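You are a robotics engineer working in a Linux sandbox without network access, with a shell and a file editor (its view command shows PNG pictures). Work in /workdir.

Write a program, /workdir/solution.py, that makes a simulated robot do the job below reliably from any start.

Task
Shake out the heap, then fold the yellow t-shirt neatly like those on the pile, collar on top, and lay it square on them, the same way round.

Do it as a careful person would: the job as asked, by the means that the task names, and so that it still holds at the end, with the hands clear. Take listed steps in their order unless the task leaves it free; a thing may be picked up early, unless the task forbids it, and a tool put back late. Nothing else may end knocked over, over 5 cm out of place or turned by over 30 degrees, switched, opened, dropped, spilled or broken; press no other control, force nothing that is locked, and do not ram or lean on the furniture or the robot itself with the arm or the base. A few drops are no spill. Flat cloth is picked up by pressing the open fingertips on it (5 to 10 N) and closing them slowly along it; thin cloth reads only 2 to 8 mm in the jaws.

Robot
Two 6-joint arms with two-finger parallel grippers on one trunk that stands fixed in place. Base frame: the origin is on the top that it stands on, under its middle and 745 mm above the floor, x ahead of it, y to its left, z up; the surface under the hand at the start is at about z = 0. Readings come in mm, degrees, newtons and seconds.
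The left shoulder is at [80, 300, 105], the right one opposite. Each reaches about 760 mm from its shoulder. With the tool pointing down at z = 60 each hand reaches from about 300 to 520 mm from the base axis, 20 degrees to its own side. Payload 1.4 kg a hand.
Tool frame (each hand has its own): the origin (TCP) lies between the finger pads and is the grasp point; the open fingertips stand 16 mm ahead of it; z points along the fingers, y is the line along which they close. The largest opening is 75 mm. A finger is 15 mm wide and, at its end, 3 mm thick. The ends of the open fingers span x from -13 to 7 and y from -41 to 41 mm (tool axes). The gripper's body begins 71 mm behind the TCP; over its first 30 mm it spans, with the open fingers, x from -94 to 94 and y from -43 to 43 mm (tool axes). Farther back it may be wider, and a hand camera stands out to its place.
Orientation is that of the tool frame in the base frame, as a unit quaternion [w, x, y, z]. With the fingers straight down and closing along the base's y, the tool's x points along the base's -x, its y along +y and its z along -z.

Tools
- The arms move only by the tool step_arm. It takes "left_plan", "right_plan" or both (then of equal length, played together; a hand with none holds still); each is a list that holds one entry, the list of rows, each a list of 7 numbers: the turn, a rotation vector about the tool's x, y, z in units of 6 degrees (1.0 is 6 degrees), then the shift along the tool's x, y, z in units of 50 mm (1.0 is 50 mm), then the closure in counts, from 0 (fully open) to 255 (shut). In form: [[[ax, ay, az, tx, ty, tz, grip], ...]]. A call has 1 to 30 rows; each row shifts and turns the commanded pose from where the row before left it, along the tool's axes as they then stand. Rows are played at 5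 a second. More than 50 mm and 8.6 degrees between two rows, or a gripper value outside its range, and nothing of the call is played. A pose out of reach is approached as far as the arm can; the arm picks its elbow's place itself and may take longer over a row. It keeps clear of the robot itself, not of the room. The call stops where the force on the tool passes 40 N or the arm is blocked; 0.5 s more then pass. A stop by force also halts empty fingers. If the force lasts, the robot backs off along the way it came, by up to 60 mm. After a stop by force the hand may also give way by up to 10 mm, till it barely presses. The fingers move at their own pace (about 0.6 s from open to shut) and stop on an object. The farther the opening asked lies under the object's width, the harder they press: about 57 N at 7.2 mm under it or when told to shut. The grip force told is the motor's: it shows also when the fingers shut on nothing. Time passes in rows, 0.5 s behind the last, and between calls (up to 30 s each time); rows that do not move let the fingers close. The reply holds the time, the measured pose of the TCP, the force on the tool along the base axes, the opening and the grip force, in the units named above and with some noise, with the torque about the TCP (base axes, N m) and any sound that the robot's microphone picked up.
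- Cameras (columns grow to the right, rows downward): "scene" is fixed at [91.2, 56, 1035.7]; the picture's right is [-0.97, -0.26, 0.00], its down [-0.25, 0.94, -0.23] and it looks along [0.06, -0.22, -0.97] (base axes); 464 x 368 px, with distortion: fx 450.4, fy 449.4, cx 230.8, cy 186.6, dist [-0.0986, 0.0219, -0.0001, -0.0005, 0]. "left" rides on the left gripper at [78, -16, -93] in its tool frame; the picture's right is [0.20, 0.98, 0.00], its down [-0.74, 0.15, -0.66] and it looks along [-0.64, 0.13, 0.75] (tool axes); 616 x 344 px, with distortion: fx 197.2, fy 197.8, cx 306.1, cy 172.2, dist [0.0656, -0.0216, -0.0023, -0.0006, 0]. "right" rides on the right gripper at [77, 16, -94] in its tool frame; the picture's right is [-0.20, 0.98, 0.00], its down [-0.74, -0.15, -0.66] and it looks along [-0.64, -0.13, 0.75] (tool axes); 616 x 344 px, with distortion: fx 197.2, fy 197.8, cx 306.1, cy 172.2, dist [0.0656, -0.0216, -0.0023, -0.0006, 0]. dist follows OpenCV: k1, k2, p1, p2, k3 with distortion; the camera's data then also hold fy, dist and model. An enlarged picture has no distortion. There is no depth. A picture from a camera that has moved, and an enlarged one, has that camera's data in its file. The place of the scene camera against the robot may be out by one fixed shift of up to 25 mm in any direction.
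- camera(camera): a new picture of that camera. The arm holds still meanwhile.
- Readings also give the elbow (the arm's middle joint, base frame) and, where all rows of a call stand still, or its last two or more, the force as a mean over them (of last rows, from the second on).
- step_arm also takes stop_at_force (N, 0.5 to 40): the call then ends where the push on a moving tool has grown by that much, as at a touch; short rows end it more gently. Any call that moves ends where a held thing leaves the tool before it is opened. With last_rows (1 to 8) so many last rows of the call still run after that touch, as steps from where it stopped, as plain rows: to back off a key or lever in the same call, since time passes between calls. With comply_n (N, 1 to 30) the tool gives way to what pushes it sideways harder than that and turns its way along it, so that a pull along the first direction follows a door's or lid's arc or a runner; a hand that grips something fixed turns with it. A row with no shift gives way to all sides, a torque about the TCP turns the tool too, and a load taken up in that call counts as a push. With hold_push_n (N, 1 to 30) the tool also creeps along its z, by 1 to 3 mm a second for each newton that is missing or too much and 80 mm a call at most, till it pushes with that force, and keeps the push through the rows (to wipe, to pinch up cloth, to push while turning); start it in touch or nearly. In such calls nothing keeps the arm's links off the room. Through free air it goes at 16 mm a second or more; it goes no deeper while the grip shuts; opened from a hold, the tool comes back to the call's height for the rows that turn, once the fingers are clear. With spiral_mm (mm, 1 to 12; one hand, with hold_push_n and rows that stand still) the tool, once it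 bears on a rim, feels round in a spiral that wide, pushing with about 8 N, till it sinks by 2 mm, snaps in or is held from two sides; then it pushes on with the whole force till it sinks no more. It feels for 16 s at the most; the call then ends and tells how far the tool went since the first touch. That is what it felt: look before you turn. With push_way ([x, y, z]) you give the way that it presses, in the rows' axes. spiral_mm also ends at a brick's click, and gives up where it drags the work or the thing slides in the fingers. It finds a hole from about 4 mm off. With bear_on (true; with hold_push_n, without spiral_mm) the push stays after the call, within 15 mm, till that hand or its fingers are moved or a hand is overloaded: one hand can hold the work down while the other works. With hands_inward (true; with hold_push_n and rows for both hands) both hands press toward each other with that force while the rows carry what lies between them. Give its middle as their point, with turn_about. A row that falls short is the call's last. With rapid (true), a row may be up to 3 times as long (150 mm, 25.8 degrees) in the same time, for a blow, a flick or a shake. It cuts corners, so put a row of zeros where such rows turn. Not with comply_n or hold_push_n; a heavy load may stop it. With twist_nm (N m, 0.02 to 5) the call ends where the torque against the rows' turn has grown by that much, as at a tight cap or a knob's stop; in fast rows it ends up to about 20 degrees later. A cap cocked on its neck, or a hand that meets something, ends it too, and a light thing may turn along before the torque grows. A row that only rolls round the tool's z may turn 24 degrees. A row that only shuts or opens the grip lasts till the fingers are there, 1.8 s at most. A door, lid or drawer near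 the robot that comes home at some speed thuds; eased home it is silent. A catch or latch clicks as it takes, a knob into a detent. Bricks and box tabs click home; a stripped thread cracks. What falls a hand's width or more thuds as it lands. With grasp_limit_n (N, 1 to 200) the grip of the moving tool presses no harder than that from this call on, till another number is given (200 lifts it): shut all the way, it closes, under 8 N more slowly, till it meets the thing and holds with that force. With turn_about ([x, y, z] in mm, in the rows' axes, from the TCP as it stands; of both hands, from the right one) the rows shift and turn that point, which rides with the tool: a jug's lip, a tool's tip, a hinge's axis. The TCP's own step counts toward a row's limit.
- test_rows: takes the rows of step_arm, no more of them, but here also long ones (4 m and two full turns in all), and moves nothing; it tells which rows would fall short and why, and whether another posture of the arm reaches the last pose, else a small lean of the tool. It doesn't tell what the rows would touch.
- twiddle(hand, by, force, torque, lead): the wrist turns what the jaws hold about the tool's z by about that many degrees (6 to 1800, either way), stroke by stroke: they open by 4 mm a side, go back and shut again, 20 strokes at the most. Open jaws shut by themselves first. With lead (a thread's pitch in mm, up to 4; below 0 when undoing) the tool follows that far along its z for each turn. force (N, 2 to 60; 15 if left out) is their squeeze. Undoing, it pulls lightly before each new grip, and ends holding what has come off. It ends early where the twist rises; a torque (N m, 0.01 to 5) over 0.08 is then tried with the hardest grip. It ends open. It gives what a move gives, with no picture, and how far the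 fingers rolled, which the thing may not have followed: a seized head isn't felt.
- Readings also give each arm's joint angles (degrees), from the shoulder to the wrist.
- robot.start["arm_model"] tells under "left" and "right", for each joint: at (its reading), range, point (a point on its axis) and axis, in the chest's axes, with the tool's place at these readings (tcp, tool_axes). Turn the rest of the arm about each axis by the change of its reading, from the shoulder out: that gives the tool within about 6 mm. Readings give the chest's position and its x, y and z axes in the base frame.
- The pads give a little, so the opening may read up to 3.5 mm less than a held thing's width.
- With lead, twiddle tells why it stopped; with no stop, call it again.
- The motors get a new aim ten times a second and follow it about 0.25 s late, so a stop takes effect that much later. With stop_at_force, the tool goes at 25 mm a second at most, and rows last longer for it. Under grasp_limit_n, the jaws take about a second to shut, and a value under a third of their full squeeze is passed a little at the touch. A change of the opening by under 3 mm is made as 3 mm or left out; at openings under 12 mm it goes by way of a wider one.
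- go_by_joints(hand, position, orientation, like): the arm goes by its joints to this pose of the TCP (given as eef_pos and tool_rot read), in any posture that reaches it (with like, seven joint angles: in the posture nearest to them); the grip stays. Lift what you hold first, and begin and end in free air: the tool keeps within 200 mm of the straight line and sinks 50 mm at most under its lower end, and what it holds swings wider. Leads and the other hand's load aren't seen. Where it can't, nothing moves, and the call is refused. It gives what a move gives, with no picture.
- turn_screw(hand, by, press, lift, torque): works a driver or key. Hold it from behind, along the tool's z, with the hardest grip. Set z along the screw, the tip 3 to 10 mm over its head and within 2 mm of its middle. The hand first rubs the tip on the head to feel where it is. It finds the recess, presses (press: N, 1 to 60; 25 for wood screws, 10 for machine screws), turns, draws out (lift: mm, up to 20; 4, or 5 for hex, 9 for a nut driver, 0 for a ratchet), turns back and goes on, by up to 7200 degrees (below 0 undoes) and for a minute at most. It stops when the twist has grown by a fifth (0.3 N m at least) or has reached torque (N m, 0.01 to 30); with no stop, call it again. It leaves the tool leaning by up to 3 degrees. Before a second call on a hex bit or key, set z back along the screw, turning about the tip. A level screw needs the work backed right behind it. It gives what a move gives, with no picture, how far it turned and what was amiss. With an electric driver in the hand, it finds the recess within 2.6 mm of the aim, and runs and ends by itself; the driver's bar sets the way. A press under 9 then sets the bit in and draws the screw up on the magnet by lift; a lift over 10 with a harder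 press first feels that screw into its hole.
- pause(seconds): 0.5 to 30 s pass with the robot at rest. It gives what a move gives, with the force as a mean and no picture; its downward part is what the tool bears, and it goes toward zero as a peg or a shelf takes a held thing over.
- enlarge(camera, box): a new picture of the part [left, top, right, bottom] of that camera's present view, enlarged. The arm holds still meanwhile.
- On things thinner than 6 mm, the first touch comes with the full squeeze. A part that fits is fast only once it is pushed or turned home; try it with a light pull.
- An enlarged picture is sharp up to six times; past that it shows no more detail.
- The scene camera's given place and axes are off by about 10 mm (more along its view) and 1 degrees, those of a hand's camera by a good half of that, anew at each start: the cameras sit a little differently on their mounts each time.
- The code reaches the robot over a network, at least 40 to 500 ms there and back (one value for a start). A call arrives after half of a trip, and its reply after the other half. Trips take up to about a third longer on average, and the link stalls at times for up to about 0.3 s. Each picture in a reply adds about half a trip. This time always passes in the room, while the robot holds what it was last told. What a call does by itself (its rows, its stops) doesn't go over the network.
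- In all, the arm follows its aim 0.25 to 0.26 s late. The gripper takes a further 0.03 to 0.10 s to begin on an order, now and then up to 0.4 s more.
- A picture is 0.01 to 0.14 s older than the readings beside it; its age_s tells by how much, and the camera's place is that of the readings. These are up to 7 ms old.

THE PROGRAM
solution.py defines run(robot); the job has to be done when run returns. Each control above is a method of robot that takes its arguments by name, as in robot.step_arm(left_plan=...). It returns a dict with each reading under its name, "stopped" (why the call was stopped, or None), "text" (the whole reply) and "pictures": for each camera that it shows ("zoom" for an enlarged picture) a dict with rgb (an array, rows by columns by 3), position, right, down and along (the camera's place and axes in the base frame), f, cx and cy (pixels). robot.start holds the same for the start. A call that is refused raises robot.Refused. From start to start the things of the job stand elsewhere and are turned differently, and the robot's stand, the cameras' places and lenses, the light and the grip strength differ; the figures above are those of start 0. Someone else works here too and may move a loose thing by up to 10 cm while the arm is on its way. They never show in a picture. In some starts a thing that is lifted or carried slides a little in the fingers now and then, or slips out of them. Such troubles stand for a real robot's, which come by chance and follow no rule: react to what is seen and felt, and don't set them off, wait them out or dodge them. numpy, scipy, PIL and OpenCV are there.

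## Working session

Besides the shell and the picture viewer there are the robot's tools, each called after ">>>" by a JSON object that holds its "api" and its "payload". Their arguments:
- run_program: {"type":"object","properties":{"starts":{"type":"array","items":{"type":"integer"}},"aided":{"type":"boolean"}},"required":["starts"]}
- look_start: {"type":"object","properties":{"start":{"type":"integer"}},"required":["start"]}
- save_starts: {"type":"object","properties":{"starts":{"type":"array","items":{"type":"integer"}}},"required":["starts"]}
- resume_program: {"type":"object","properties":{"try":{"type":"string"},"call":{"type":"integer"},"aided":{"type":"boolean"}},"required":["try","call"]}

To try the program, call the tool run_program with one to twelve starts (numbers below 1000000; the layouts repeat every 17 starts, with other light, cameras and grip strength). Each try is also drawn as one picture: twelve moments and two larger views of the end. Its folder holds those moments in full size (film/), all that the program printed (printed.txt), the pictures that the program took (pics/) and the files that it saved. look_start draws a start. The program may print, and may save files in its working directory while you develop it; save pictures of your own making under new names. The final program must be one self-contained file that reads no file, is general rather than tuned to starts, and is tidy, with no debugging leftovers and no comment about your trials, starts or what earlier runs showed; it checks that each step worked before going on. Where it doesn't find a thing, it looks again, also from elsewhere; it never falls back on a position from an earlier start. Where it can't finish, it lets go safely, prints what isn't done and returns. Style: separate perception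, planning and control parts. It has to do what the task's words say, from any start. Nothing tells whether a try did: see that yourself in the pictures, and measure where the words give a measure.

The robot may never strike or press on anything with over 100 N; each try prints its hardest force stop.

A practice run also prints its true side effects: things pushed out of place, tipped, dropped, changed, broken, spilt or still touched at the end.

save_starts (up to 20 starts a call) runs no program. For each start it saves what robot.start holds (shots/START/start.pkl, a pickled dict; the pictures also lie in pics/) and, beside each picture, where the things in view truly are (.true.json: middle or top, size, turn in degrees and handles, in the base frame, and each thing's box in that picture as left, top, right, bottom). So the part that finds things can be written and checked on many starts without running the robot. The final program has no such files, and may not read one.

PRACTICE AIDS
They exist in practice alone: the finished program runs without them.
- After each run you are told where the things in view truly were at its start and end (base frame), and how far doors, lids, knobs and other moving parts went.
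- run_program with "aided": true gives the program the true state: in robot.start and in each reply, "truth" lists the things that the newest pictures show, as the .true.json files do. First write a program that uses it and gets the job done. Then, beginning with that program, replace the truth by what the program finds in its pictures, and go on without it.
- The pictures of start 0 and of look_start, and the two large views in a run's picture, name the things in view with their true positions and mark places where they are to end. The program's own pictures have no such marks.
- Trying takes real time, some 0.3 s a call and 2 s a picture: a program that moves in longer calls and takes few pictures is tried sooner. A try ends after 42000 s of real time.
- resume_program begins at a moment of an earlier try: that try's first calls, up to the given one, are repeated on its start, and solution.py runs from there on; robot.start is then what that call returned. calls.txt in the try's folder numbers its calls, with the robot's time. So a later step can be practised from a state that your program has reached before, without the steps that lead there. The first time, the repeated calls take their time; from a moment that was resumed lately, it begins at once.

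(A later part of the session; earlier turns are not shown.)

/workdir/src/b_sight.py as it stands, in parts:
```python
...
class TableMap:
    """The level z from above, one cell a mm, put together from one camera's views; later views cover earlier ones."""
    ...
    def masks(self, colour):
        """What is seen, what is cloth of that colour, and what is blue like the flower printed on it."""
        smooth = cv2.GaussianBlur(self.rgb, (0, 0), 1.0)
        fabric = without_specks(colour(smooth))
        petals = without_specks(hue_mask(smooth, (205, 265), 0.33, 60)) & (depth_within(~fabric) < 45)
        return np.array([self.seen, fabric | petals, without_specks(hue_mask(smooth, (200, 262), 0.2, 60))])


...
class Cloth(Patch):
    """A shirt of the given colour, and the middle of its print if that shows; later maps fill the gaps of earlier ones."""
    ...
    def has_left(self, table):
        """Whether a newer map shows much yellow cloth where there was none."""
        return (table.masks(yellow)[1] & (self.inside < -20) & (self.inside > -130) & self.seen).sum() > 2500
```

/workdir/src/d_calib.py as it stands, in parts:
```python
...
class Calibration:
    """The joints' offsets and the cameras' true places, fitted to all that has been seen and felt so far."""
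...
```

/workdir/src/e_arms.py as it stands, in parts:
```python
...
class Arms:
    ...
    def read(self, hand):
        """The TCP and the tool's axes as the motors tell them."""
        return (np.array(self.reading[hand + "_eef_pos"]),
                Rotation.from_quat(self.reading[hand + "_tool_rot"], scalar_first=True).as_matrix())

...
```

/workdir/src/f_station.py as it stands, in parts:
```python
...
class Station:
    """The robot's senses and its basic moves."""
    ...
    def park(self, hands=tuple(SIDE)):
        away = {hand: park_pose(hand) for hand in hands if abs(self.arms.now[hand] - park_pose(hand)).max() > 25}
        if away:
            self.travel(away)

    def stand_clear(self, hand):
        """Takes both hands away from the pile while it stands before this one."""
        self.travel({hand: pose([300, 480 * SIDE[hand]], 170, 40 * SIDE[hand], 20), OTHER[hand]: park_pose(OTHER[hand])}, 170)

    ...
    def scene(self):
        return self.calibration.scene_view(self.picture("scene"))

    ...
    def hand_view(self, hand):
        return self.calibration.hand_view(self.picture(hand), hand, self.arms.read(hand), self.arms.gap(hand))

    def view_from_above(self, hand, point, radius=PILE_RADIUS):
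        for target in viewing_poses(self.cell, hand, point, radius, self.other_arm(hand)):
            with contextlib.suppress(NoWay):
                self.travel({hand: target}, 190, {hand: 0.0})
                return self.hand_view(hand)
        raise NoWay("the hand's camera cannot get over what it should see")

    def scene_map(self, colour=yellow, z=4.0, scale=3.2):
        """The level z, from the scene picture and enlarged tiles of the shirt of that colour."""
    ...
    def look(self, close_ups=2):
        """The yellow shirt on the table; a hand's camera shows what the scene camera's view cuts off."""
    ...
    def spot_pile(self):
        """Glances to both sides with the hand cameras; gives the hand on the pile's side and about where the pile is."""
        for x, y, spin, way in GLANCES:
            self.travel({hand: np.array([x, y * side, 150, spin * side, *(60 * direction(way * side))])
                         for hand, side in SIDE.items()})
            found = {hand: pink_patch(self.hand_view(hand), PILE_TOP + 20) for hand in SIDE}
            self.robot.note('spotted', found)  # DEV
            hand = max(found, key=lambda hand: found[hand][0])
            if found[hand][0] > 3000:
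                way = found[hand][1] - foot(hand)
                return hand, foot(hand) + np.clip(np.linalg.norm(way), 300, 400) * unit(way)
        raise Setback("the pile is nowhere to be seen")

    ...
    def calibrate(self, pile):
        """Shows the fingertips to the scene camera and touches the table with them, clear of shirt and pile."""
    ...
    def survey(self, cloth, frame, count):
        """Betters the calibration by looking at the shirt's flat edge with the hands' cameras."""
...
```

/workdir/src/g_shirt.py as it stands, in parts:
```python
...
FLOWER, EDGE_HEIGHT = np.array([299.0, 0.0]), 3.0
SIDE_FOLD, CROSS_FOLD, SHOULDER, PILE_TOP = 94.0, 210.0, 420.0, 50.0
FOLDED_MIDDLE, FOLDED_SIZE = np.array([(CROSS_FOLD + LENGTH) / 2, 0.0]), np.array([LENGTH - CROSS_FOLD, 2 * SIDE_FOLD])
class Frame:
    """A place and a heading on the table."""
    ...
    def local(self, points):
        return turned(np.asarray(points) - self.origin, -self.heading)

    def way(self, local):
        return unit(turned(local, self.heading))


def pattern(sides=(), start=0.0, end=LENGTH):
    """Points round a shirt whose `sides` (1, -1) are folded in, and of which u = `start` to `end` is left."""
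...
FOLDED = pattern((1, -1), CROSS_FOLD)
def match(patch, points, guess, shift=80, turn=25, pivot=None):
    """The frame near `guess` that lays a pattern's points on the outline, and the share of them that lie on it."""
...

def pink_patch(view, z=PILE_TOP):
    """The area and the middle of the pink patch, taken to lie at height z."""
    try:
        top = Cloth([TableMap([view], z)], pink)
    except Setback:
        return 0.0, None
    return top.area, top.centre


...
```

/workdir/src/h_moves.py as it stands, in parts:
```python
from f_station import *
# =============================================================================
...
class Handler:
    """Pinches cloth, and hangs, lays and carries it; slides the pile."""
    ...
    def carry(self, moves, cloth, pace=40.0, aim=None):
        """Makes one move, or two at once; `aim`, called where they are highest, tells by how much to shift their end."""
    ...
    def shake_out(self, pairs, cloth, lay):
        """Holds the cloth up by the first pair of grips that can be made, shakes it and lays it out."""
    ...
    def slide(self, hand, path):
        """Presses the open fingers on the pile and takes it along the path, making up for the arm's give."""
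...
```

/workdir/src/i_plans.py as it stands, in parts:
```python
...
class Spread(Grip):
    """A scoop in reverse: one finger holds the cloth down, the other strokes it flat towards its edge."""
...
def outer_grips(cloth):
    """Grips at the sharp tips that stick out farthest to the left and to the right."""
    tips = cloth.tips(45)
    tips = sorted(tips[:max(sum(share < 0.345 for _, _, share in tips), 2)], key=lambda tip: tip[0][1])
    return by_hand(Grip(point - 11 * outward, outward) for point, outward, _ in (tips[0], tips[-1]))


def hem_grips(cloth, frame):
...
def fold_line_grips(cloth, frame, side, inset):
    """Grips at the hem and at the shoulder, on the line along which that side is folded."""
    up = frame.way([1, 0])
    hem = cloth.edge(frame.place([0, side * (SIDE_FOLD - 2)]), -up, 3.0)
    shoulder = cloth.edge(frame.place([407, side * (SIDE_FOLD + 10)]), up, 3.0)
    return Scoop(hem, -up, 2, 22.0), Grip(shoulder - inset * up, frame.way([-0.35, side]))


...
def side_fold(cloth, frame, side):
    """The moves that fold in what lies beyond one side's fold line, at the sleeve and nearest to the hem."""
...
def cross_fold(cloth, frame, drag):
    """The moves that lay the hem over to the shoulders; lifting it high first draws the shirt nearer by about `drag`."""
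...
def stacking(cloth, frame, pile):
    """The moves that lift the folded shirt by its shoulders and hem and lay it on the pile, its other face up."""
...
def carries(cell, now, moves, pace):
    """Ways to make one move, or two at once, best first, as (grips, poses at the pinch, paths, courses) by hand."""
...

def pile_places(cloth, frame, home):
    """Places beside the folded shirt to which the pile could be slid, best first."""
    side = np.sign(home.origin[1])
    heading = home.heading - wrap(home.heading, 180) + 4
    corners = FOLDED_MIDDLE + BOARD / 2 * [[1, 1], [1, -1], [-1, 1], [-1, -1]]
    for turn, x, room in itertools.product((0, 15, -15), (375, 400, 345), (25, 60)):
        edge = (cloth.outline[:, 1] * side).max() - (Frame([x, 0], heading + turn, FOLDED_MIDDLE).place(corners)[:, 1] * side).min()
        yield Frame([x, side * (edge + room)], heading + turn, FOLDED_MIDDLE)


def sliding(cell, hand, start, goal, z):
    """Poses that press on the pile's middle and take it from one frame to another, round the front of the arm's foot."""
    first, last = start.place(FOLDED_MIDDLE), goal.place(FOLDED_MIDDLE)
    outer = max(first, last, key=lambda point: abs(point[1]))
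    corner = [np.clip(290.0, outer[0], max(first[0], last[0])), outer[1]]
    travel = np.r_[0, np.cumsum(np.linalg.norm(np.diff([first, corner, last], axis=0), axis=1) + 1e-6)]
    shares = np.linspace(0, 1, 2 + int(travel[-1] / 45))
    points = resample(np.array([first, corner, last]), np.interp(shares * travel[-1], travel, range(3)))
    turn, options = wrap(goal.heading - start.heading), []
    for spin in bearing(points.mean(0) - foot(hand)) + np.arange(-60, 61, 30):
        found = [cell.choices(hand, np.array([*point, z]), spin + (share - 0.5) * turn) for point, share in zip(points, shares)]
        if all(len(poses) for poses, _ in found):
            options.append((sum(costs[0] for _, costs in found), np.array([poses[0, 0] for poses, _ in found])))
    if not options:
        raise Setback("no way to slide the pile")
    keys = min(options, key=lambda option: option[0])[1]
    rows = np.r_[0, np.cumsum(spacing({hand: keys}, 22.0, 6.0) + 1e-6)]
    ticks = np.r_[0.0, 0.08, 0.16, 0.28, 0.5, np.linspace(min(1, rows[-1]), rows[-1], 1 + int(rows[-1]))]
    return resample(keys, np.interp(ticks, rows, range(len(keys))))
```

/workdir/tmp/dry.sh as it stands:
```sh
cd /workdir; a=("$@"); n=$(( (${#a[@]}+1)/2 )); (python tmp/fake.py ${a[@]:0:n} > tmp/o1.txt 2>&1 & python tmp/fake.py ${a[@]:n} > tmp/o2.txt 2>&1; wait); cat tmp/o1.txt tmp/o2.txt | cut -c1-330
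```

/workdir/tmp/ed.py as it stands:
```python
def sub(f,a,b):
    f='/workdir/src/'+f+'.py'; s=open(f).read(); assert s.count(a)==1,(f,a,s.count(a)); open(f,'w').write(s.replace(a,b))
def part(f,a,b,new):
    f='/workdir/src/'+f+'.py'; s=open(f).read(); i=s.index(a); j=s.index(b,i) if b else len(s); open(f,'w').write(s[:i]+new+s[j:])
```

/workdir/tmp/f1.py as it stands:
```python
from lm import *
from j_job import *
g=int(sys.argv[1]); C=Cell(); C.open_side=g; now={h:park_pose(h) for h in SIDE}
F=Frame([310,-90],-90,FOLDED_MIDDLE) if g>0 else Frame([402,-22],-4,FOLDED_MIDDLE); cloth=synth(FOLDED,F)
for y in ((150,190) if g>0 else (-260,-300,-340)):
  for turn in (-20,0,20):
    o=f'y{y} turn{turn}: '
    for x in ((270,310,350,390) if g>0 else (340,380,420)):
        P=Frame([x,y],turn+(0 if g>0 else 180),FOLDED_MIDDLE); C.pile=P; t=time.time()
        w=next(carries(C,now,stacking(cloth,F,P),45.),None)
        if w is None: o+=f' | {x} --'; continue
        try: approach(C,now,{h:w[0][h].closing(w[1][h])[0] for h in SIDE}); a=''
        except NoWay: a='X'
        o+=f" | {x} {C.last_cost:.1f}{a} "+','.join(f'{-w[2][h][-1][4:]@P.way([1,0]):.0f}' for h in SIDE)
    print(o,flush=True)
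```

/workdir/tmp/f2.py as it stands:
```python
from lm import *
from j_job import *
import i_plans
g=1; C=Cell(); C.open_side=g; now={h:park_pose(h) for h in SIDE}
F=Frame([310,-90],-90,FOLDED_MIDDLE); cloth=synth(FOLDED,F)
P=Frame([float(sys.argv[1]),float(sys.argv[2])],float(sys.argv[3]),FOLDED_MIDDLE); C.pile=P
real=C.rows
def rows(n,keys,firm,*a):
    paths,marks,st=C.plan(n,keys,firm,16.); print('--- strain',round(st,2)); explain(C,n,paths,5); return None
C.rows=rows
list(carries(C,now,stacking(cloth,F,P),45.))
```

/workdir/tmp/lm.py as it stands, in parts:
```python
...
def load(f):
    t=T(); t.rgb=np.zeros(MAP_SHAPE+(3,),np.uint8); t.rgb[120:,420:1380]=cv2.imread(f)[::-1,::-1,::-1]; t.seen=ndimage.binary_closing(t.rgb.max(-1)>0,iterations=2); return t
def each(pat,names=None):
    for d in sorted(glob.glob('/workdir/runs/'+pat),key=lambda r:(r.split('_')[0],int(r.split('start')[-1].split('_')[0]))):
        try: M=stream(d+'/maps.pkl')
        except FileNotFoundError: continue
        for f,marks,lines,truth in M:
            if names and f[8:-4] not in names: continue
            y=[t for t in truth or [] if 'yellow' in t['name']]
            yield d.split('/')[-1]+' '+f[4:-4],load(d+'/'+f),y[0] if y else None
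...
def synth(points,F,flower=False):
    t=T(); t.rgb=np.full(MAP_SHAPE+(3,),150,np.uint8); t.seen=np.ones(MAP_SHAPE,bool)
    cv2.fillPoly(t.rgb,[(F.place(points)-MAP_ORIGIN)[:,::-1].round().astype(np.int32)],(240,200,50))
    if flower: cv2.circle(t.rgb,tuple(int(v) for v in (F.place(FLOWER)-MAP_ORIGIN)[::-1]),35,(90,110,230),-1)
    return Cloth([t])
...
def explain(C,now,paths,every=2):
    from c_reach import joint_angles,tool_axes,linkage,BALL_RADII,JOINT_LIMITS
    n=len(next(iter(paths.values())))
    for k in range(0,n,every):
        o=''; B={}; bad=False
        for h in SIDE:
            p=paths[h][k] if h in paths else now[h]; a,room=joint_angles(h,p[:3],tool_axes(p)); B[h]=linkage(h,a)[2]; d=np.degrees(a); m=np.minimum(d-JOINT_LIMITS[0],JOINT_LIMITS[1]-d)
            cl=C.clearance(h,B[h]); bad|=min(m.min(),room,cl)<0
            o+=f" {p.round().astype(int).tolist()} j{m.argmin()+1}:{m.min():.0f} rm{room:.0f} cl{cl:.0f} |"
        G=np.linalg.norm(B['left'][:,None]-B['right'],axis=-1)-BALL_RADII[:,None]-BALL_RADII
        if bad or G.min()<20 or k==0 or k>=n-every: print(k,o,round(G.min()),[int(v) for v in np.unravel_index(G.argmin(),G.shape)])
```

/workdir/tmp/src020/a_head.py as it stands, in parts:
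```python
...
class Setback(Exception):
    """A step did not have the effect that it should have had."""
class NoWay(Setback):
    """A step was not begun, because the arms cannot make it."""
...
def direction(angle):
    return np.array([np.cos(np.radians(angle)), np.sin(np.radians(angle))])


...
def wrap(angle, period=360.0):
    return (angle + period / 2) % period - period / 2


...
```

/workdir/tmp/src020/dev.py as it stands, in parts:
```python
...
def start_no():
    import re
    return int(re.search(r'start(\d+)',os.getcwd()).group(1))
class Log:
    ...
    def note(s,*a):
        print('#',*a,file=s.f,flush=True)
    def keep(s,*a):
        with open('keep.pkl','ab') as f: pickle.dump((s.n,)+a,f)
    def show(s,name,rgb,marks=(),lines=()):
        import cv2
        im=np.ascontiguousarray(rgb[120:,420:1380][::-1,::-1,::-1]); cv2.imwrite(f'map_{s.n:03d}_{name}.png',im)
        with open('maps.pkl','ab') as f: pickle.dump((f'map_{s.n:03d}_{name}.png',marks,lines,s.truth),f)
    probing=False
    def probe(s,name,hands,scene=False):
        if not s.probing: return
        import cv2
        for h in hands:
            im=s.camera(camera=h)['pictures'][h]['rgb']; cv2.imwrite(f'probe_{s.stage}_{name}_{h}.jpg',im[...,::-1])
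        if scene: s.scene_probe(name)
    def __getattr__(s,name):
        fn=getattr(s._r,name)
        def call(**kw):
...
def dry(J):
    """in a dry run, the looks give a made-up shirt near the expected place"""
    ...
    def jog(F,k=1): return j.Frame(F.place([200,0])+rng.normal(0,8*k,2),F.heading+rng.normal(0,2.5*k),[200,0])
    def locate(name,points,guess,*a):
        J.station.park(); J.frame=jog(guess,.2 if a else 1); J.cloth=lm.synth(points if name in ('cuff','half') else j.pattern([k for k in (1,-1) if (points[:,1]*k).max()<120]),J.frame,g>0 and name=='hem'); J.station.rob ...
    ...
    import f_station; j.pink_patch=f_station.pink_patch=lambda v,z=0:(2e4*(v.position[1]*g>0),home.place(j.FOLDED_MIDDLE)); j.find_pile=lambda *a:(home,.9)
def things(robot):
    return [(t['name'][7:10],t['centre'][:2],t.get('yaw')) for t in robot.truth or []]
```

```bash
cd /workdir/tmp && sed -i 's/explain(C,n,paths,5)/explain(C,n,paths,1)/' f2.py && sed -i 's/G.min()<20/G.min()<23/' lm.py && python f2.py 350 150 0 | cut -c1-170 | head -20;  python f2.py 310 150 0 | cut -c1-170 | head -20
```

```text
--- strain 1.23
0  [228, -146, 16, -36, 36, -12] j5:47 rm45 cl19 | [379, -155, 16, 36, 16, 25] j3:49 rm63 cl14 | 34 [8, 7]
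41  [209, 232, 286, -120, 34, -17] j4:-1 rm-0 cl94 | [206, 72, 285, -36, 24, 84] j6:6 rm43 cl9 | 134 [6, 8]
42  [209, 232, 278, -120, 34, -17] j4:1 rm-0 cl92 | [206, 71, 277, -36, 22, 82] j6:6 rm44 cl10 | 133 [6, 7]
62  [407, 231, 80, -117, 7, -26] j6:6 rm60 cl43 | [409, 67, 80, -54, -2, 33] j6:23 rm35 cl30 | 76 [6, 7]
--- strain 1.31
0  [232, -147, 17, -45, 22, -6] j4:29 rm21 cl35 | [380, -156, 16, 45, 12, 28] j3:52 rm65 cl14 | 30 [6, 7]
41  [208, 231, 286, -123, 32, -19] j4:-1 rm-1 cl87 | [206, 71, 285, -36, 22, 82] j6:6 rm44 cl8 | 136 [6, 7]
42  [208, 231, 278, -123, 32, -19] j4:1 rm-1 cl85 | [206, 71, 277, -36, 21, 82] j6:6 rm44 cl9 | 136 [6, 7]
43  [208, 231, 270, -123, 30, -19] j4:1 rm-0 cl77 | [206, 71, 269, -36, 21, 80] j6:7 rm44 cl10 | 135 [6, 7]
62  [407, 231, 80, -117, 7, -26] j6:6 rm60 cl43 | [409, 67, 80, -54, -2, 33] j6:23 rm35 cl30 | 76 [6, 7]
--- strain 4.13
0  [228, -146, 16, -36, 36, -12] j5:47 rm45 cl19 | [379, -155, 16, 36, 16, 25] j3:49 rm63 cl14 | 34 [8, 7]
39  [171, 197, 286, -107, 24, -29] j4:-0 rm-0 cl74 | [206, 44, 286, -28, 11, 85] j6:8 rm42 cl10 | 146 [8, 8]
40  [170, 209, 286, -111, 22, -29] j4:-3 rm-3 cl84 | [193, 53, 286, -29, 9, 84] j6:6 rm43 cl8 | 145 [8, 8]
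41  [170, 221, 286, -116, 22, -27] j4:-5 rm-5 cl88 | [180, 62, 286, -29, 7, 82] j6:5 rm43 cl6 | 143 [8, 8]
42  [169, 232, 286, -120, 22, -25] j4:-8 rm-7 cl81 | [167, 71, 286, -30, 5, 81] j6:4 rm43 cl4 | 142 [8, 8]
43  [169, 232, 278, -120, 23, -24] j4:-7 rm-6 cl89 | [167, 71, 278, -30, 5, 81] j6:4 rm44 cl6 | 141 [8, 8]
44  [169, 232, 270, -120, 25, -23] j4:-6 rm-6 cl84 | [168, 71, 270, -30, 4, 80] j6:4 rm44 cl7 | 141 [8, 8]
45  [170, 232, 256, -120, 21, -22] j4:-5 rm-5 cl80 | [169, 71, 255, -30, 4, 78] j6:5 rm44 cl8 | 140 [8, 8]
46  [171, 232, 241, -120, 21, -21] j4:-3 rm-4 cl73 | [170, 71, 240, -31, 3, 76] j6:6 rm45 cl9 | 139 [8, 8]
47  [172, 232, 226, -120, 22, -19] j4:-2 rm-2 cl64 | [172, 71, 226, -31, 2, 74] j6:6 rm45 cl10 | 137 [6, 8]
63  [367, 231, 80, -117, 7, -26] j6:7 rm50 cl43 | [370, 67, 80, -45, -7, 33] j6:31 rm39 cl29 | 80 [6, 7]
--- strain 4.47
0  [232, -147, 17, -45, 22, -6] j4:29 rm21 cl35 | [380, -156, 16, 45, 12, 28] j3:52 rm65 cl14 | 30 [6, 7]
38  [171, 194, 286, -116, 25, -29] j4:-0 rm-1 cl82 | [208, 42, 286, -26, 9, 88] j6:6 rm44 cl11 | 147 [8, 8]
39  [169, 206, 286, -120, 26, -28] j4:-3 rm-3 cl82 | [195, 51, 286, -27, 9, 87] j6:5 rm43 cl12 | 145 [8, 8]
40  [168, 217, 286, -125, 23, -28] j4:-5 rm-6 cl99 | [182, 60, 286, -29, 8, 86] j6:4 rm43 cl7 | 145 [8, 8]
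41  [167, 229, 286, -129, 20, -28] j4:-7 rm-9 cl66 | [169, 69, 286, -30, 6, 83] j6:3 rm43 cl3 | 146 [8, 8]
42  [167, 229, 278, -129, 20, -27] j4:-7 rm-8 cl75 | [169, 69, 278, -30, 5, 80] j6:4 rm43 cl5 | 144 [8, 8]
43  [167, 229, 270, -129, 22, -24] j4:-6 rm-7 cl85 | [169, 69, 270, -30, 4, 79] j6:5 rm44 cl6 | 143 [8, 8]
```

```bash
cd /workdir/tmp && sed -i 's/for y in ((150,190) if g>0/for y in ((int(sys.argv[2]),) if g>0/; s/(270,310,350,390)/(370,395,420,445,470)/; s/for turn in (-20,0,20)/for turn in (-30,-20,-10,0,10)/' f1.py && (timeout 500 python f1.py 1 140 > o1.txt 2>&1 & timeout 500 python f1.py 1 190 > o2.txt 2>&1; wait; cat o1.txt o2.txt); python - <<'EOF'
import json
for s in range(17):
    t=[t for t in json.load(open(f'/workdir/shots/{s}/pics/000_scene.true.json'))['things'] if 'pink' in t['name']]
    if t: print(s,t[0]['centre'][:2],t[0]['yaw']+90,end='; ')
EOF
```

```text
y140 turn-30:  | 370 14.8 -17,40 | 395 15.0 -17,31 | 420 15.2 -17,31 | 445 15.9 -18,25 | 470 16.0 -18,18
y140 turn-20:  | 370 14.0 -16,26 | 395 14.0 -16,26 | 420 14.6 -15,13 | 445 14.7 -16,13 | 470 15.4 -17,11
y140 turn-10:  | 370 13.6 -14,18 | 395 14.0 -13,18 | 420 14.0 -11,7 | 445 14.6 -13,0 | 470 15.3 -16,-6
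y140 turn0:  | 370 13.3 -7,7 | 395 13.9 -7,-3 | 420 14.3 -7,-6 | 445 14.7 -7,-13 | 470 15.3 -11,-19
y140 turn10:  | 370 13.8 -3,-6 | 395 14.0 -3,-17 | 420 14.4 -3,-22 | 445 15.2 -3,-23 | 470 16.3 -3,-44
y190 turn-30:  | 370 16.6 -2,16 | 395 17.6 -2,16 | 420 17.9 -2,16 | 445 18.1 -2,8 | 470 --
y190 turn-20:  | 370 14.9 -16,19 | 395 15.0 -17,18 | 420 15.0 -17,18 | 445 15.7 -17,9 | 470 15.7 -17,8
y190 turn-10:  | 370 14.0 -16,18 | 395 14.4 -16,11 | 420 15.0 -16,8 | 445 15.2 -16,0 | 470 15.6 -16,-8
y190 turn0:  | 370 -- | 395 14.6 -14,0 | 420 15.1 -14,-8 | 445 15.8 -14,-16 | 470 15.7 -14,-16
y190 turn10:  | 370 14.6 -7,-13 | 395 15.1 -7,-23 | 420 15.5 -7,-12 | 445 16.2 -7,-23 | 470 17.5 -7,-26
0 [345.0, -627.0] 195.0; 1 [385.0, -597.0] 199.0; 2 [316.0, -535.0] 157.0; 3 [94.0, 536.0] -2.0; 4 [76.0, 579.0] -2.0; 5 [309.0, -489.0] 179.0; 6 [183.0, 564.0] 31.0; 7 [172.0, 663.0] 21.0; 8 [380.0, -575.0] 206.0; 10 [96.0, 604.0] -2.0; 11 [346.0, -551.0] 180.0; 12 [333.0, -559.0] 174.0; 13 [403.0, -598.0] 150.0; 14 [68.0, 576.0] 0.0; 15 [394.0, -455.0] 195.0; 
```

```bash
cd /workdir/tmp && cat > p1.py <<'EOF'
from ed import *
part('i_plans','def pile_places','def sliding','''def pile_places(cloth, pile):
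    """Places beside the folded shirt to which the pile could be slid, best first."""
    side = np.sign(pile.place(FOLDED_MIDDLE)[1] - cloth.centre[1])
    heading = pile.heading - np.clip(wrap(pile.heading + 4, 180), -24, 24)
    corners = FOLDED_MIDDLE + BOARD / 2 * [[1, 1], [1, -1], [-1, 1], [-1, -1]]
    for turn, ahead, room in itertools.product((0, 15, -15), (0, 30, -30), (25, 60)):
        x = 390 + 25 * direction(heading)[0] + ahead
        breadth = abs(Frame([x, 0], heading + turn, FOLDED_MIDDLE).place(corners)[:, 1]).max()
        yield Frame([x, side * ((cloth.outline[:, 1] * side).max() + breadth + room)], heading + turn, FOLDED_MIDDLE)


''')
sub('i_plans','raise Setback("no way to slide the pile")','raise NoWay("no way to slide the pile")')
part('g_shirt','def pink_patch',None,'''def patch_in(view, colour, z):
    """The area and the middle of the patch of that colour, taken to lie at height z."""
    try:
        top = Cloth([TableMap([view], z)], colour)
    except Setback:
        return 0.0, None
    return top.area, top.centre


def folded_frame(top):
    """The frame of a folded shirt that lies face up, found by its print and its outline, and how well it fits."""
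    if top.flower is None:
        raise Setback("the print of the folded shirt does not show")
    return match(top, FOLDED, Frame(top.flower, 0.0, FLOWER), 10, 180, FLOWER)


def margins(top, pile):
    """By how much a shirt reaches beyond the pile's fold, first flank, collar and second flank."""
    low, high = np.percentile(pile.local(top.outline), [2, 98], axis=0) - np.percentile(FOLDED, [2, 98], axis=0)
    return np.r_[-low, high]
''')
sub('f_station','pink_patch(self.hand_view(hand), PILE_TOP + 20)','patch_in(self.hand_view(hand), pink, PILE_TOP + 20)')
EOF
python p1.py; cat > ../src/j_job.py <<'EOF'
from h_moves import *
# =============================================================================
# The job
# =============================================================================

PACKET_TOP = PILE_TOP + 14.0


class Job:
    def __init__(self, robot):
        self.station = Station(robot)
        self.handler = Handler(self.station)
        self.arms, self.cell = self.station.arms, self.station.cell
        self.cloth = self.shape = self.frame = None
        self.pile_hand = self.pile_place = self.home = self.pile = None
        self.top = (pink, PILE_TOP)

    def prepare(self):
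        self.pile_hand, glimpsed = self.station.spot_pile()
        self.cell.open_side = SIDE[self.pile_hand]
        area, centre = patch_in(self.station.view_from_above(self.pile_hand, glimpsed), *self.top)
        self.pile_place = centre if area else glimpsed
        self.station.robot.note('pile at', glimpsed, area, centre)  # DEV
        self.station.calibrate(self.pile_place)

    def locate(self, shape, guess, shift=80, turn=25):
        """Looks at the shirt, which should have this shape, and tells how well it has."""
        self.cloth, self.shape = self.station.look(), shape
        self.frame, fit = match(self.cloth, shape, guess, shift, turn)
        self.station.robot.show(None, self.cloth.rgb, [], [self.cloth.outline, self.frame.place(shape)])  # DEV
        self.station.robot.note('located', self.station.robot.name, self.frame.origin, round(self.frame.heading, 1), round(fit, 2), self.cloth.area)  # DEV
        return fit

    def insist(self, step, *arguments):
        """Takes a step; where the fingers miss the cloth, looks again and repeats it."""
        for _ in range(3):
            try:
                return step(*arguments)
            except Missed as trouble:
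                self.station.robot.note('Missed', trouble)  # DEV
                if self.frame:
                    self.locate(self.shape, self.frame, 110, 15)
        return step(*arguments)

    def hang_by_tips(self):
        self.cloth, self.frame = self.station.look(), None
        self.handler.shake_out([outer_grips(self.cloth)], self.cloth, BY_CUFFS)
        return self.locate(pattern(end=295), Frame([480, 45 * self.cell.open_side], 180))

    def hang_by_hem(self):
        self.handler.shake_out([hem_grips(self.cloth, self.frame)], self.cloth, BY_HEM)
        return self.locate(pattern(), Frame([155, 0], BY_HEM.slant * self.cell.open_side))

    def fold_by_hanging(self):
        side, hands = self.cell.open_side, (self.pile_hand, OTHER[self.pile_hand])
        self.handler.shake_out([dict(zip(hands, fold_line_grips(self.cloth, self.frame, side, inset)))
                                for inset in (15, 24, 35, 50)], self.cloth, BY_SIDE._replace(**V['side']))
        return self.locate(pattern([-side]), Frame([325, 228 * side], -90 * side))

    def fold_side(self, side, folded):
        """Folds in what sticks out on one side, with both hands at once if they can."""
        moves = side_fold(self.cloth, self.frame, side)
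        if not moves:
            return
        try:
            self.handler.carry(moves, self.cloth)
        except NoWay:
            self.station.robot.note('one by one')  # DEV
            for move in moves:
                self.handler.carry([move], self.cloth)
        self.locate(pattern(folded), self.frame, 20, 5)

    def fold_across(self):
        drag = max(self.frame.place([[SHOULDER, SIDE_FOLD], [SHOULDER, -SIDE_FOLD]])[:, 0].max() - TABLE_DEPTH, 0)
        expected = Frame(self.frame.place([-drag, 0]), self.frame.heading)

        def aim():
            frame, fit = match(Cloth([self.station.scene_map()]), FOLDED[FOLDED[:, 0] > 325], expected, 50, 0)
            self.station.robot.note('aim', drag, fit, frame.place([SHOULDER, 0]) - expected.place([SHOULDER, 0]))  # DEV
            return (frame.place([SHOULDER, 0]) - expected.place([SHOULDER, 0])) * (fit > 0.6)

        self.handler.carry(cross_fold(self.cloth, self.frame, drag), self.cloth, 45.0, aim if drag else None)
        return self.locate(FOLDED, expected, 50, 10)

    def see_top(self, place):
        colour, z = self.top
        top = Cloth([TableMap([self.station.view_from_above(self.pile_hand, place)], z - 4)], colour)
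        return top

    def find_pile(self, place):
        """The frame of the pile that stands near a place, seen from right above it."""
        for _ in range(3):
            top = self.see_top(place)
            if np.linalg.norm(top.centre - place) < 30:
                break
            place = top.centre
        pile, fit = folded_frame(top)
        self.station.robot.show('pile', top.rgb, [top.flower], [top.outline, pile.place(FOLDED)])  # DEV
        self.station.robot.note('pile', pile.place(FOLDED_MIDDLE), round(pile.heading, 1), round(fit, 2), top.area, pile.local(top.flower), self.station.robot.things())  # DEV
        return pile

    def can_stack(self, pile):
        self.cell.pile = pile
        possible = any(carries(self.cell, self.arms.now, stacking(self.cloth, self.frame, pile), 45.0))
        self.cell.pile = None
        return possible

    def slide_pile(self, goal):
        self.cell.pile = None
        self.handler.slide(self.pile_hand, sliding(self.cell, self.pile_hand, self.pile, goal, self.top[1]))
        self.pile = goal

    def fetch_pile(self):
        """Slides the pile to where both hands reach it."""
        self.home = self.pile = self.find_pile(self.pile_place)
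        for goal in itertools.islice(filter(self.can_stack, pile_places(self.cloth, self.pile)), 3):
            self.station.robot.note('goal', goal.place(FOLDED_MIDDLE), goal.heading)  # DEV
            self.slide_pile(goal)
            self.pile = self.find_pile(goal.place(FOLDED_MIDDLE))
            if self.can_stack(self.pile):
                self.cell.pile = self.pile
                return
        raise NoWay("there is no place where both hands reach the pile")

    def inspect(self):
        self.station.park([OTHER[self.pile_hand]])
        top = self.see_top(self.pile.place(FOLDED_MIDDLE))
        self.station.robot.show('top', top.rgb, [], [top.outline, self.pile.place(FOLDED)])  # DEV
        self.station.robot.note('margins', margins(top, self.pile), top.flower is not None and self.pile.local(top.flower), self.station.robot.things())  # DEV
        return margins(top, self.pile)

    def lay_on(self):
        self.handler.carry(stacking(self.cloth, self.frame, self.pile), self.cloth, 45.0)
        self.top = (yellow, PACKET_TOP)

    def smooth(self):
        for side in (1, -1):
            spread = Spread(self.pile.place([SHOULDER - 62, 52 * side]), self.pile.way([1, 0.15 * side]), PACKET_TOP - 5)
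            with contextlib.suppress(NoWay):
                self.handler.smooth(self.pile_hand, spread)

    def return_pile(self):
        """Slides the pile back to where it stood."""
        middle = self.pile.local(self.see_top(self.pile.place(FOLDED_MIDDLE)).centre)
        for _ in range(3):
            self.slide_pile(self.home)
            self.pile = Frame(self.see_top(self.home.place(FOLDED_MIDDLE)).centre, self.home.heading, middle)
            self.station.robot.note('back', self.pile.origin - self.home.origin, self.station.robot.things())  # DEV
            if np.linalg.norm(self.pile.origin - self.home.origin) < 22:
                return
EOF
cd ..; python - <<'EOF'
s=open('src/dev.py').read()
s=s.replace('''        import cv2
        im=np.ascontiguousarray(rgb[120:,420:1380]''','''        import cv2
        name=name or s.name
        im=np.ascontiguousarray(rgb[120:,420:1380]''')
s=s.replace("    probing=False\n","    probing=False; name='x'\n    def things(s): return things(s)\n")
i=s.index("    def locate(name"); j=s.index("def things(robot)")
s=s[:i]+'''    def locate(points,guess,*a):
        name=J.station.robot.name; J.shape=points
        J.station.park(); J.frame=jog(guess,.2 if a else 1); J.cloth=lm.synth(points if np.ptp(points[:,0])<350 else j.pattern([k for k in (1,-1) if (points[:,1]*k).max()<120]),J.frame,g>0 and name=='hem'); J.station.robot.note('located',name); return .95
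    def see_top(place):
        J.station.view_from_above(J.pile_hand,place); return lm.synth(j.FOLDED,jog(J.pile) if J.pile else home,True)
    J.station.robot.scene_probe=lambda n:0; j.match=lambda c,p,guess,*a:(jog(guess),.9)
    J.locate=locate; J.see_top=see_top; j.Cloth.has_left=lambda *a:False; j.Calibration.add_survey=lambda *a:0
    import f_station; j.patch_in=f_station.patch_in=lambda v,*a:(2e4*(v.position[1]*g>0),home.place(j.FOLDED_MIDDLE))
'''+s[j:]
s=s.replace("(t['name'][7:10],t['centre'][:2],t.get('yaw'))","(t['name'][7:10],*t['centre'][:2],t.get('yaw',t.get('top_z')))")
open('src/dev.py','w').write(s)
EOF
cat > solution.py <<'EOF'
import sys; sys.path.insert(0,'/workdir/src')
from j_job import *
from dev import *
@guarded
def run(robot):
    s=start_no(); J=Job(robot); S=J.station
    robot.scene_probe=lambda name: robot.show('p'+robot.stage,TableMap([S.scene()]).rgb); dry(J)
    def stage(n,name): robot.stage,robot.name=n,name
    def laid(name):
        if 'tmp' in os.getcwd(): return
        with contextlib.suppress(Setback):
            S.stand_clear(J.pile_hand); robot.show(name,S.scene_map(yellow,60).rgb,[],[[],J.pile.place(FOLDED)])
    V['lean']=45 if s%17 in (0,1,5,12,3,4,6,16) else 22
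    V['side']={} if s%17 in (3,6,10) else dict(sweep=210)
    robot.note('variant',V)
    J.prepare(); g=J.cell.open_side
    stage('0','cuff'); J.insist(J.hang_by_tips); S.survey(J.cloth,J.frame,9); J.locate(J.shape,J.frame)
    robot.probing=True; stage('1','hem'); fit=J.insist(J.hang_by_hem)
    if fit<.45: return
    S.survey(J.cloth,J.frame,7); J.locate(J.shape,J.frame)
    if J.cloth.flower is not None: stage('2','sidehang'); J.insist(J.fold_by_hanging); stage('3','side'); J.insist(J.fold_side,g,(1,-1))
    else: stage('2','side'); J.insist(J.fold_side,g,[g]); stage('3','side'); J.insist(J.fold_side,-g,(1,-1))
    robot.probing=False; stage('3','tuck')
    for side in (g,-g):
        with contextlib.suppress(NoWay): J.insist(J.fold_side,side,(1,-1))
    robot.probing=True; stage('4','half'); J.insist(J.fold_across)
    J.fetch_pile(); stage('5','half')
    try: J.insist(J.lay_on); J.inspect(); laid('laid'); J.smooth(); J.inspect(); laid('laid')
    except Setback as e: robot.note('Setback',e)
    J.return_pile()
EOF
timeout 560 bash tmp/dry.sh 0 3 12 7
```

```text
0 sim 287.6 cpu 11.7 []
3 sim 287.2 cpu 11.1 []
12 sim 293.6 cpu 11.9 []
7 sim 288.8 cpu 12.1 []
```

```bash
cd /workdir/tmp && cat > p1.py <<'EOF'
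from ed import *
part('b_sight','    def has_left',None,'''    def has_left(self, table):
        """Whether a newer map shows the yellow shirt reaching well beyond this outline."""
        shirt = ndimage.binary_propagation(self.inside > 15, mask=table.masks(yellow)[1])
        return (shirt & (self.inside < -12) & self.seen).sum() > 1500
''')
EOF
python p1.py; cat > e20.py <<'EOF'
from lm import *
last=None
for n,t,y in each('019_*',['half','pile']):
    if n.endswith('half'): last=Cloth([t])
    else:
        t0=time.time(); sh=ndimage.binary_propagation(last.inside>15,mask=t.masks(yellow)[1]); print(n,last.has_left(t),(sh&(last.inside<-12)&last.seen).sum(),round(time.time()-t0,1))
EOF
python e20.py; cd ..; grep -v "step_arm\|camera\|enlarge" tmp/f_start3/log.txt | cut -c1-250 | tail -32; timeout 400 bash tmp/dry.sh 1 2 5 13 4 6 10 16
```

```text
019_start1 169_pile False 32 0.2
019_start2 181_pile False 0 0.2
019_start3 166_pile False 0 0.2
019_start4 172_pile False 0 0.2
019_start5 187_pile False 0 0.2
019_start10 170_pile False 0 0.2
019_start12 179_pile False 0 0.2
019_start16 170_pile False 0 0.2
# opened 20 []
# located hem
# survey [4, 5] [ 0.   0.   0.  -0.2 -0.6 -0.2  0.   0.   0.1 -0.2  0.6  0.2  0.   0.   0.   0.   0.   0.   0.   0.   0.   0.   0.   0.   0.   0.   0.   0.   0.   0.  -0.1]
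# located hem
# take {'left': array([180.3, 103.9,  16.1, -79. ,   9.5,  -2.2]), 'right': array([544.4, 122.4,  15.3,  30.2,  38. ,  22.2])} {'left': array([549.2, 278.5, 454.2, -72.5,  99.3,  -4.4]), 'right': array([ 550. , -105.1,  457. ,  -50. ,   84.6,  -72.7]
# pinched left Scoop 33 lag 0.0 gap 4 [-0.  -0.  -3.9]
# pinched right Grip 42 lag -0.0 gap 4 [ 0.  -0.  -6.2]
# span 387.8453057208808
# opened 48 []
# located sidehang
# take {'left': array([469.8, 199.1,  16.6, -83.6,  -7.5, -12.9]), 'right': array([ 520.4, -105.6,   16. ,   60.4,   10.3,   35.6])} {'right': array([293.4, -81.2,  24. ,  60.4,  43.7, -20.3]), 'left': array([363.6, 205.9,  28.9, -74.6,  24.8, -22.2]
# pinched right Scoop 37 lag 0.0 gap 4 [ 0.  -0.  -3.6]
# pinched left Scoop 34 lag 0.0 gap 4 [ 0.   0.  -5.5]
# opened 48 []
# located side
# take {'left': array([401.2, 200.6,  16.4, -38.8,  15.1, -25.9]), 'right': array([248.3, 197. ,  16.4,  51.2,  25.9,  15.1])} {'left': array([ 388.3, -157.4,   32.4,  -47.8,   10.9,  -38.8]), 'right': array([ 231.2, -170.2,   32.3,   69.2,   15.6,  
# pinched left Scoop 38 lag 0.0 gap 4 [ 0.   0.  -4.7]
# pinched right Scoop 38 lag 0.0 gap 4 [ 0.  -0.  -5.7]
# opened 48 []
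# located half
# pile [ 93.7 536. ] -1.8 1.0 41475.0 [298.8  -0.7] [('t-s', 270.0, 39.0, 73.0), ('pin', 94.0, 536.0, -92.0), ('gre', 104.0, 537.0, -95.0), ('oar', 100.0, 540.0, -93.0)]
# goal [414.9 162.1] -4.0
190 go_by_joints real=9 t=230.0 hand=left position=[411.6714161865632, 162.92075211388448, 132.00228685363857] orientation=[0.10385965480645981, -0.19858562658996995, 0.9742078799628764, 0.026380440360043597] like=[0.3, 24.9, 0.0, 72.2, 82.7, 89.7, 0
# pile [426.8 163.8] -5.0 1.0 41435.0 [298.6   0.1] [('t-s', 270.0, 39.0, 73.0), ('pin', 94.0, 536.0, -92.0), ('gre', 104.0, 537.0, -95.0), ('oar', 100.0, 540.0, -93.0)]
# take {'left': array([ 233.8, -151.7,   15.9,  -38.7,   35. ,  -14. ]), 'right': array([ 381.3, -169.4,   16.4,   33.3,   17.4,   24.6])} {'right': array([479.4,  74.1,  78.6, -68. ,   0.2,  47.5]), 'left': array([ 487.9,  235. ,   79.6, -122. ,   1
# pinched right Scoop 51 lag -0.0 gap 4 [ 0.   0.  -4.5]
# pinched left Scoop 51 lag -0.0 gap 4 [ 0.  0. -9.]
# opened 48 []
# margins [ 9.7 -5.9 -0.3 20.8] [296.6  12. ] [('t-s', 270.0, 39.0, 73.0), ('pin', 94.0, 536.0, -92.0), ('gre', 104.0, 537.0, -95.0), ('oar', 100.0, 540.0, -93.0)]
# margins [ 6.3  1.9 -1.9  7.2] [296.5   1.9] [('t-s', 270.0, 39.0, 73.0), ('pin', 94.0, 536.0, -92.0), ('gre', 104.0, 537.0, -95.0), ('oar', 100.0, 540.0, -93.0)]
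237 go_by_joints real=11 t=286.0 hand=left position=[90.73665426826967, 535.276549543731, 145.87520283226408] orientation=[0.028800659514424957, -0.2196112058025527, 0.9751217412539813, 0.008889883648645274] like=[0.3, 24.9, 0.0, 72.2, 82.7, 89.7, 0.
# back [11.8  2.3] [('t-s', 270.0, 39.0, 73.0), ('pin', 94.0, 536.0, -92.0), ('gre', 104.0, 537.0, -95.0), ('oar', 100.0, 540.0, -93.0)]
1 sim 301.8 cpu 13.5 []
2 sim 266.4 cpu 12.4 []
5 sim 288.0 cpu 15.1 []
13 sim 293.2 cpu 14.6 []
4 sim 288.2 cpu 9.5 []
6 sim 281.0 cpu 11.5 []
10 sim 301.6 cpu 10.8 []
16 sim 285.6 cpu 12.8 []
```

```bash
cd /workdir; cp -r src tmp/src021; cp solution.py tmp/sol021.py
```

```text
(no output)
```

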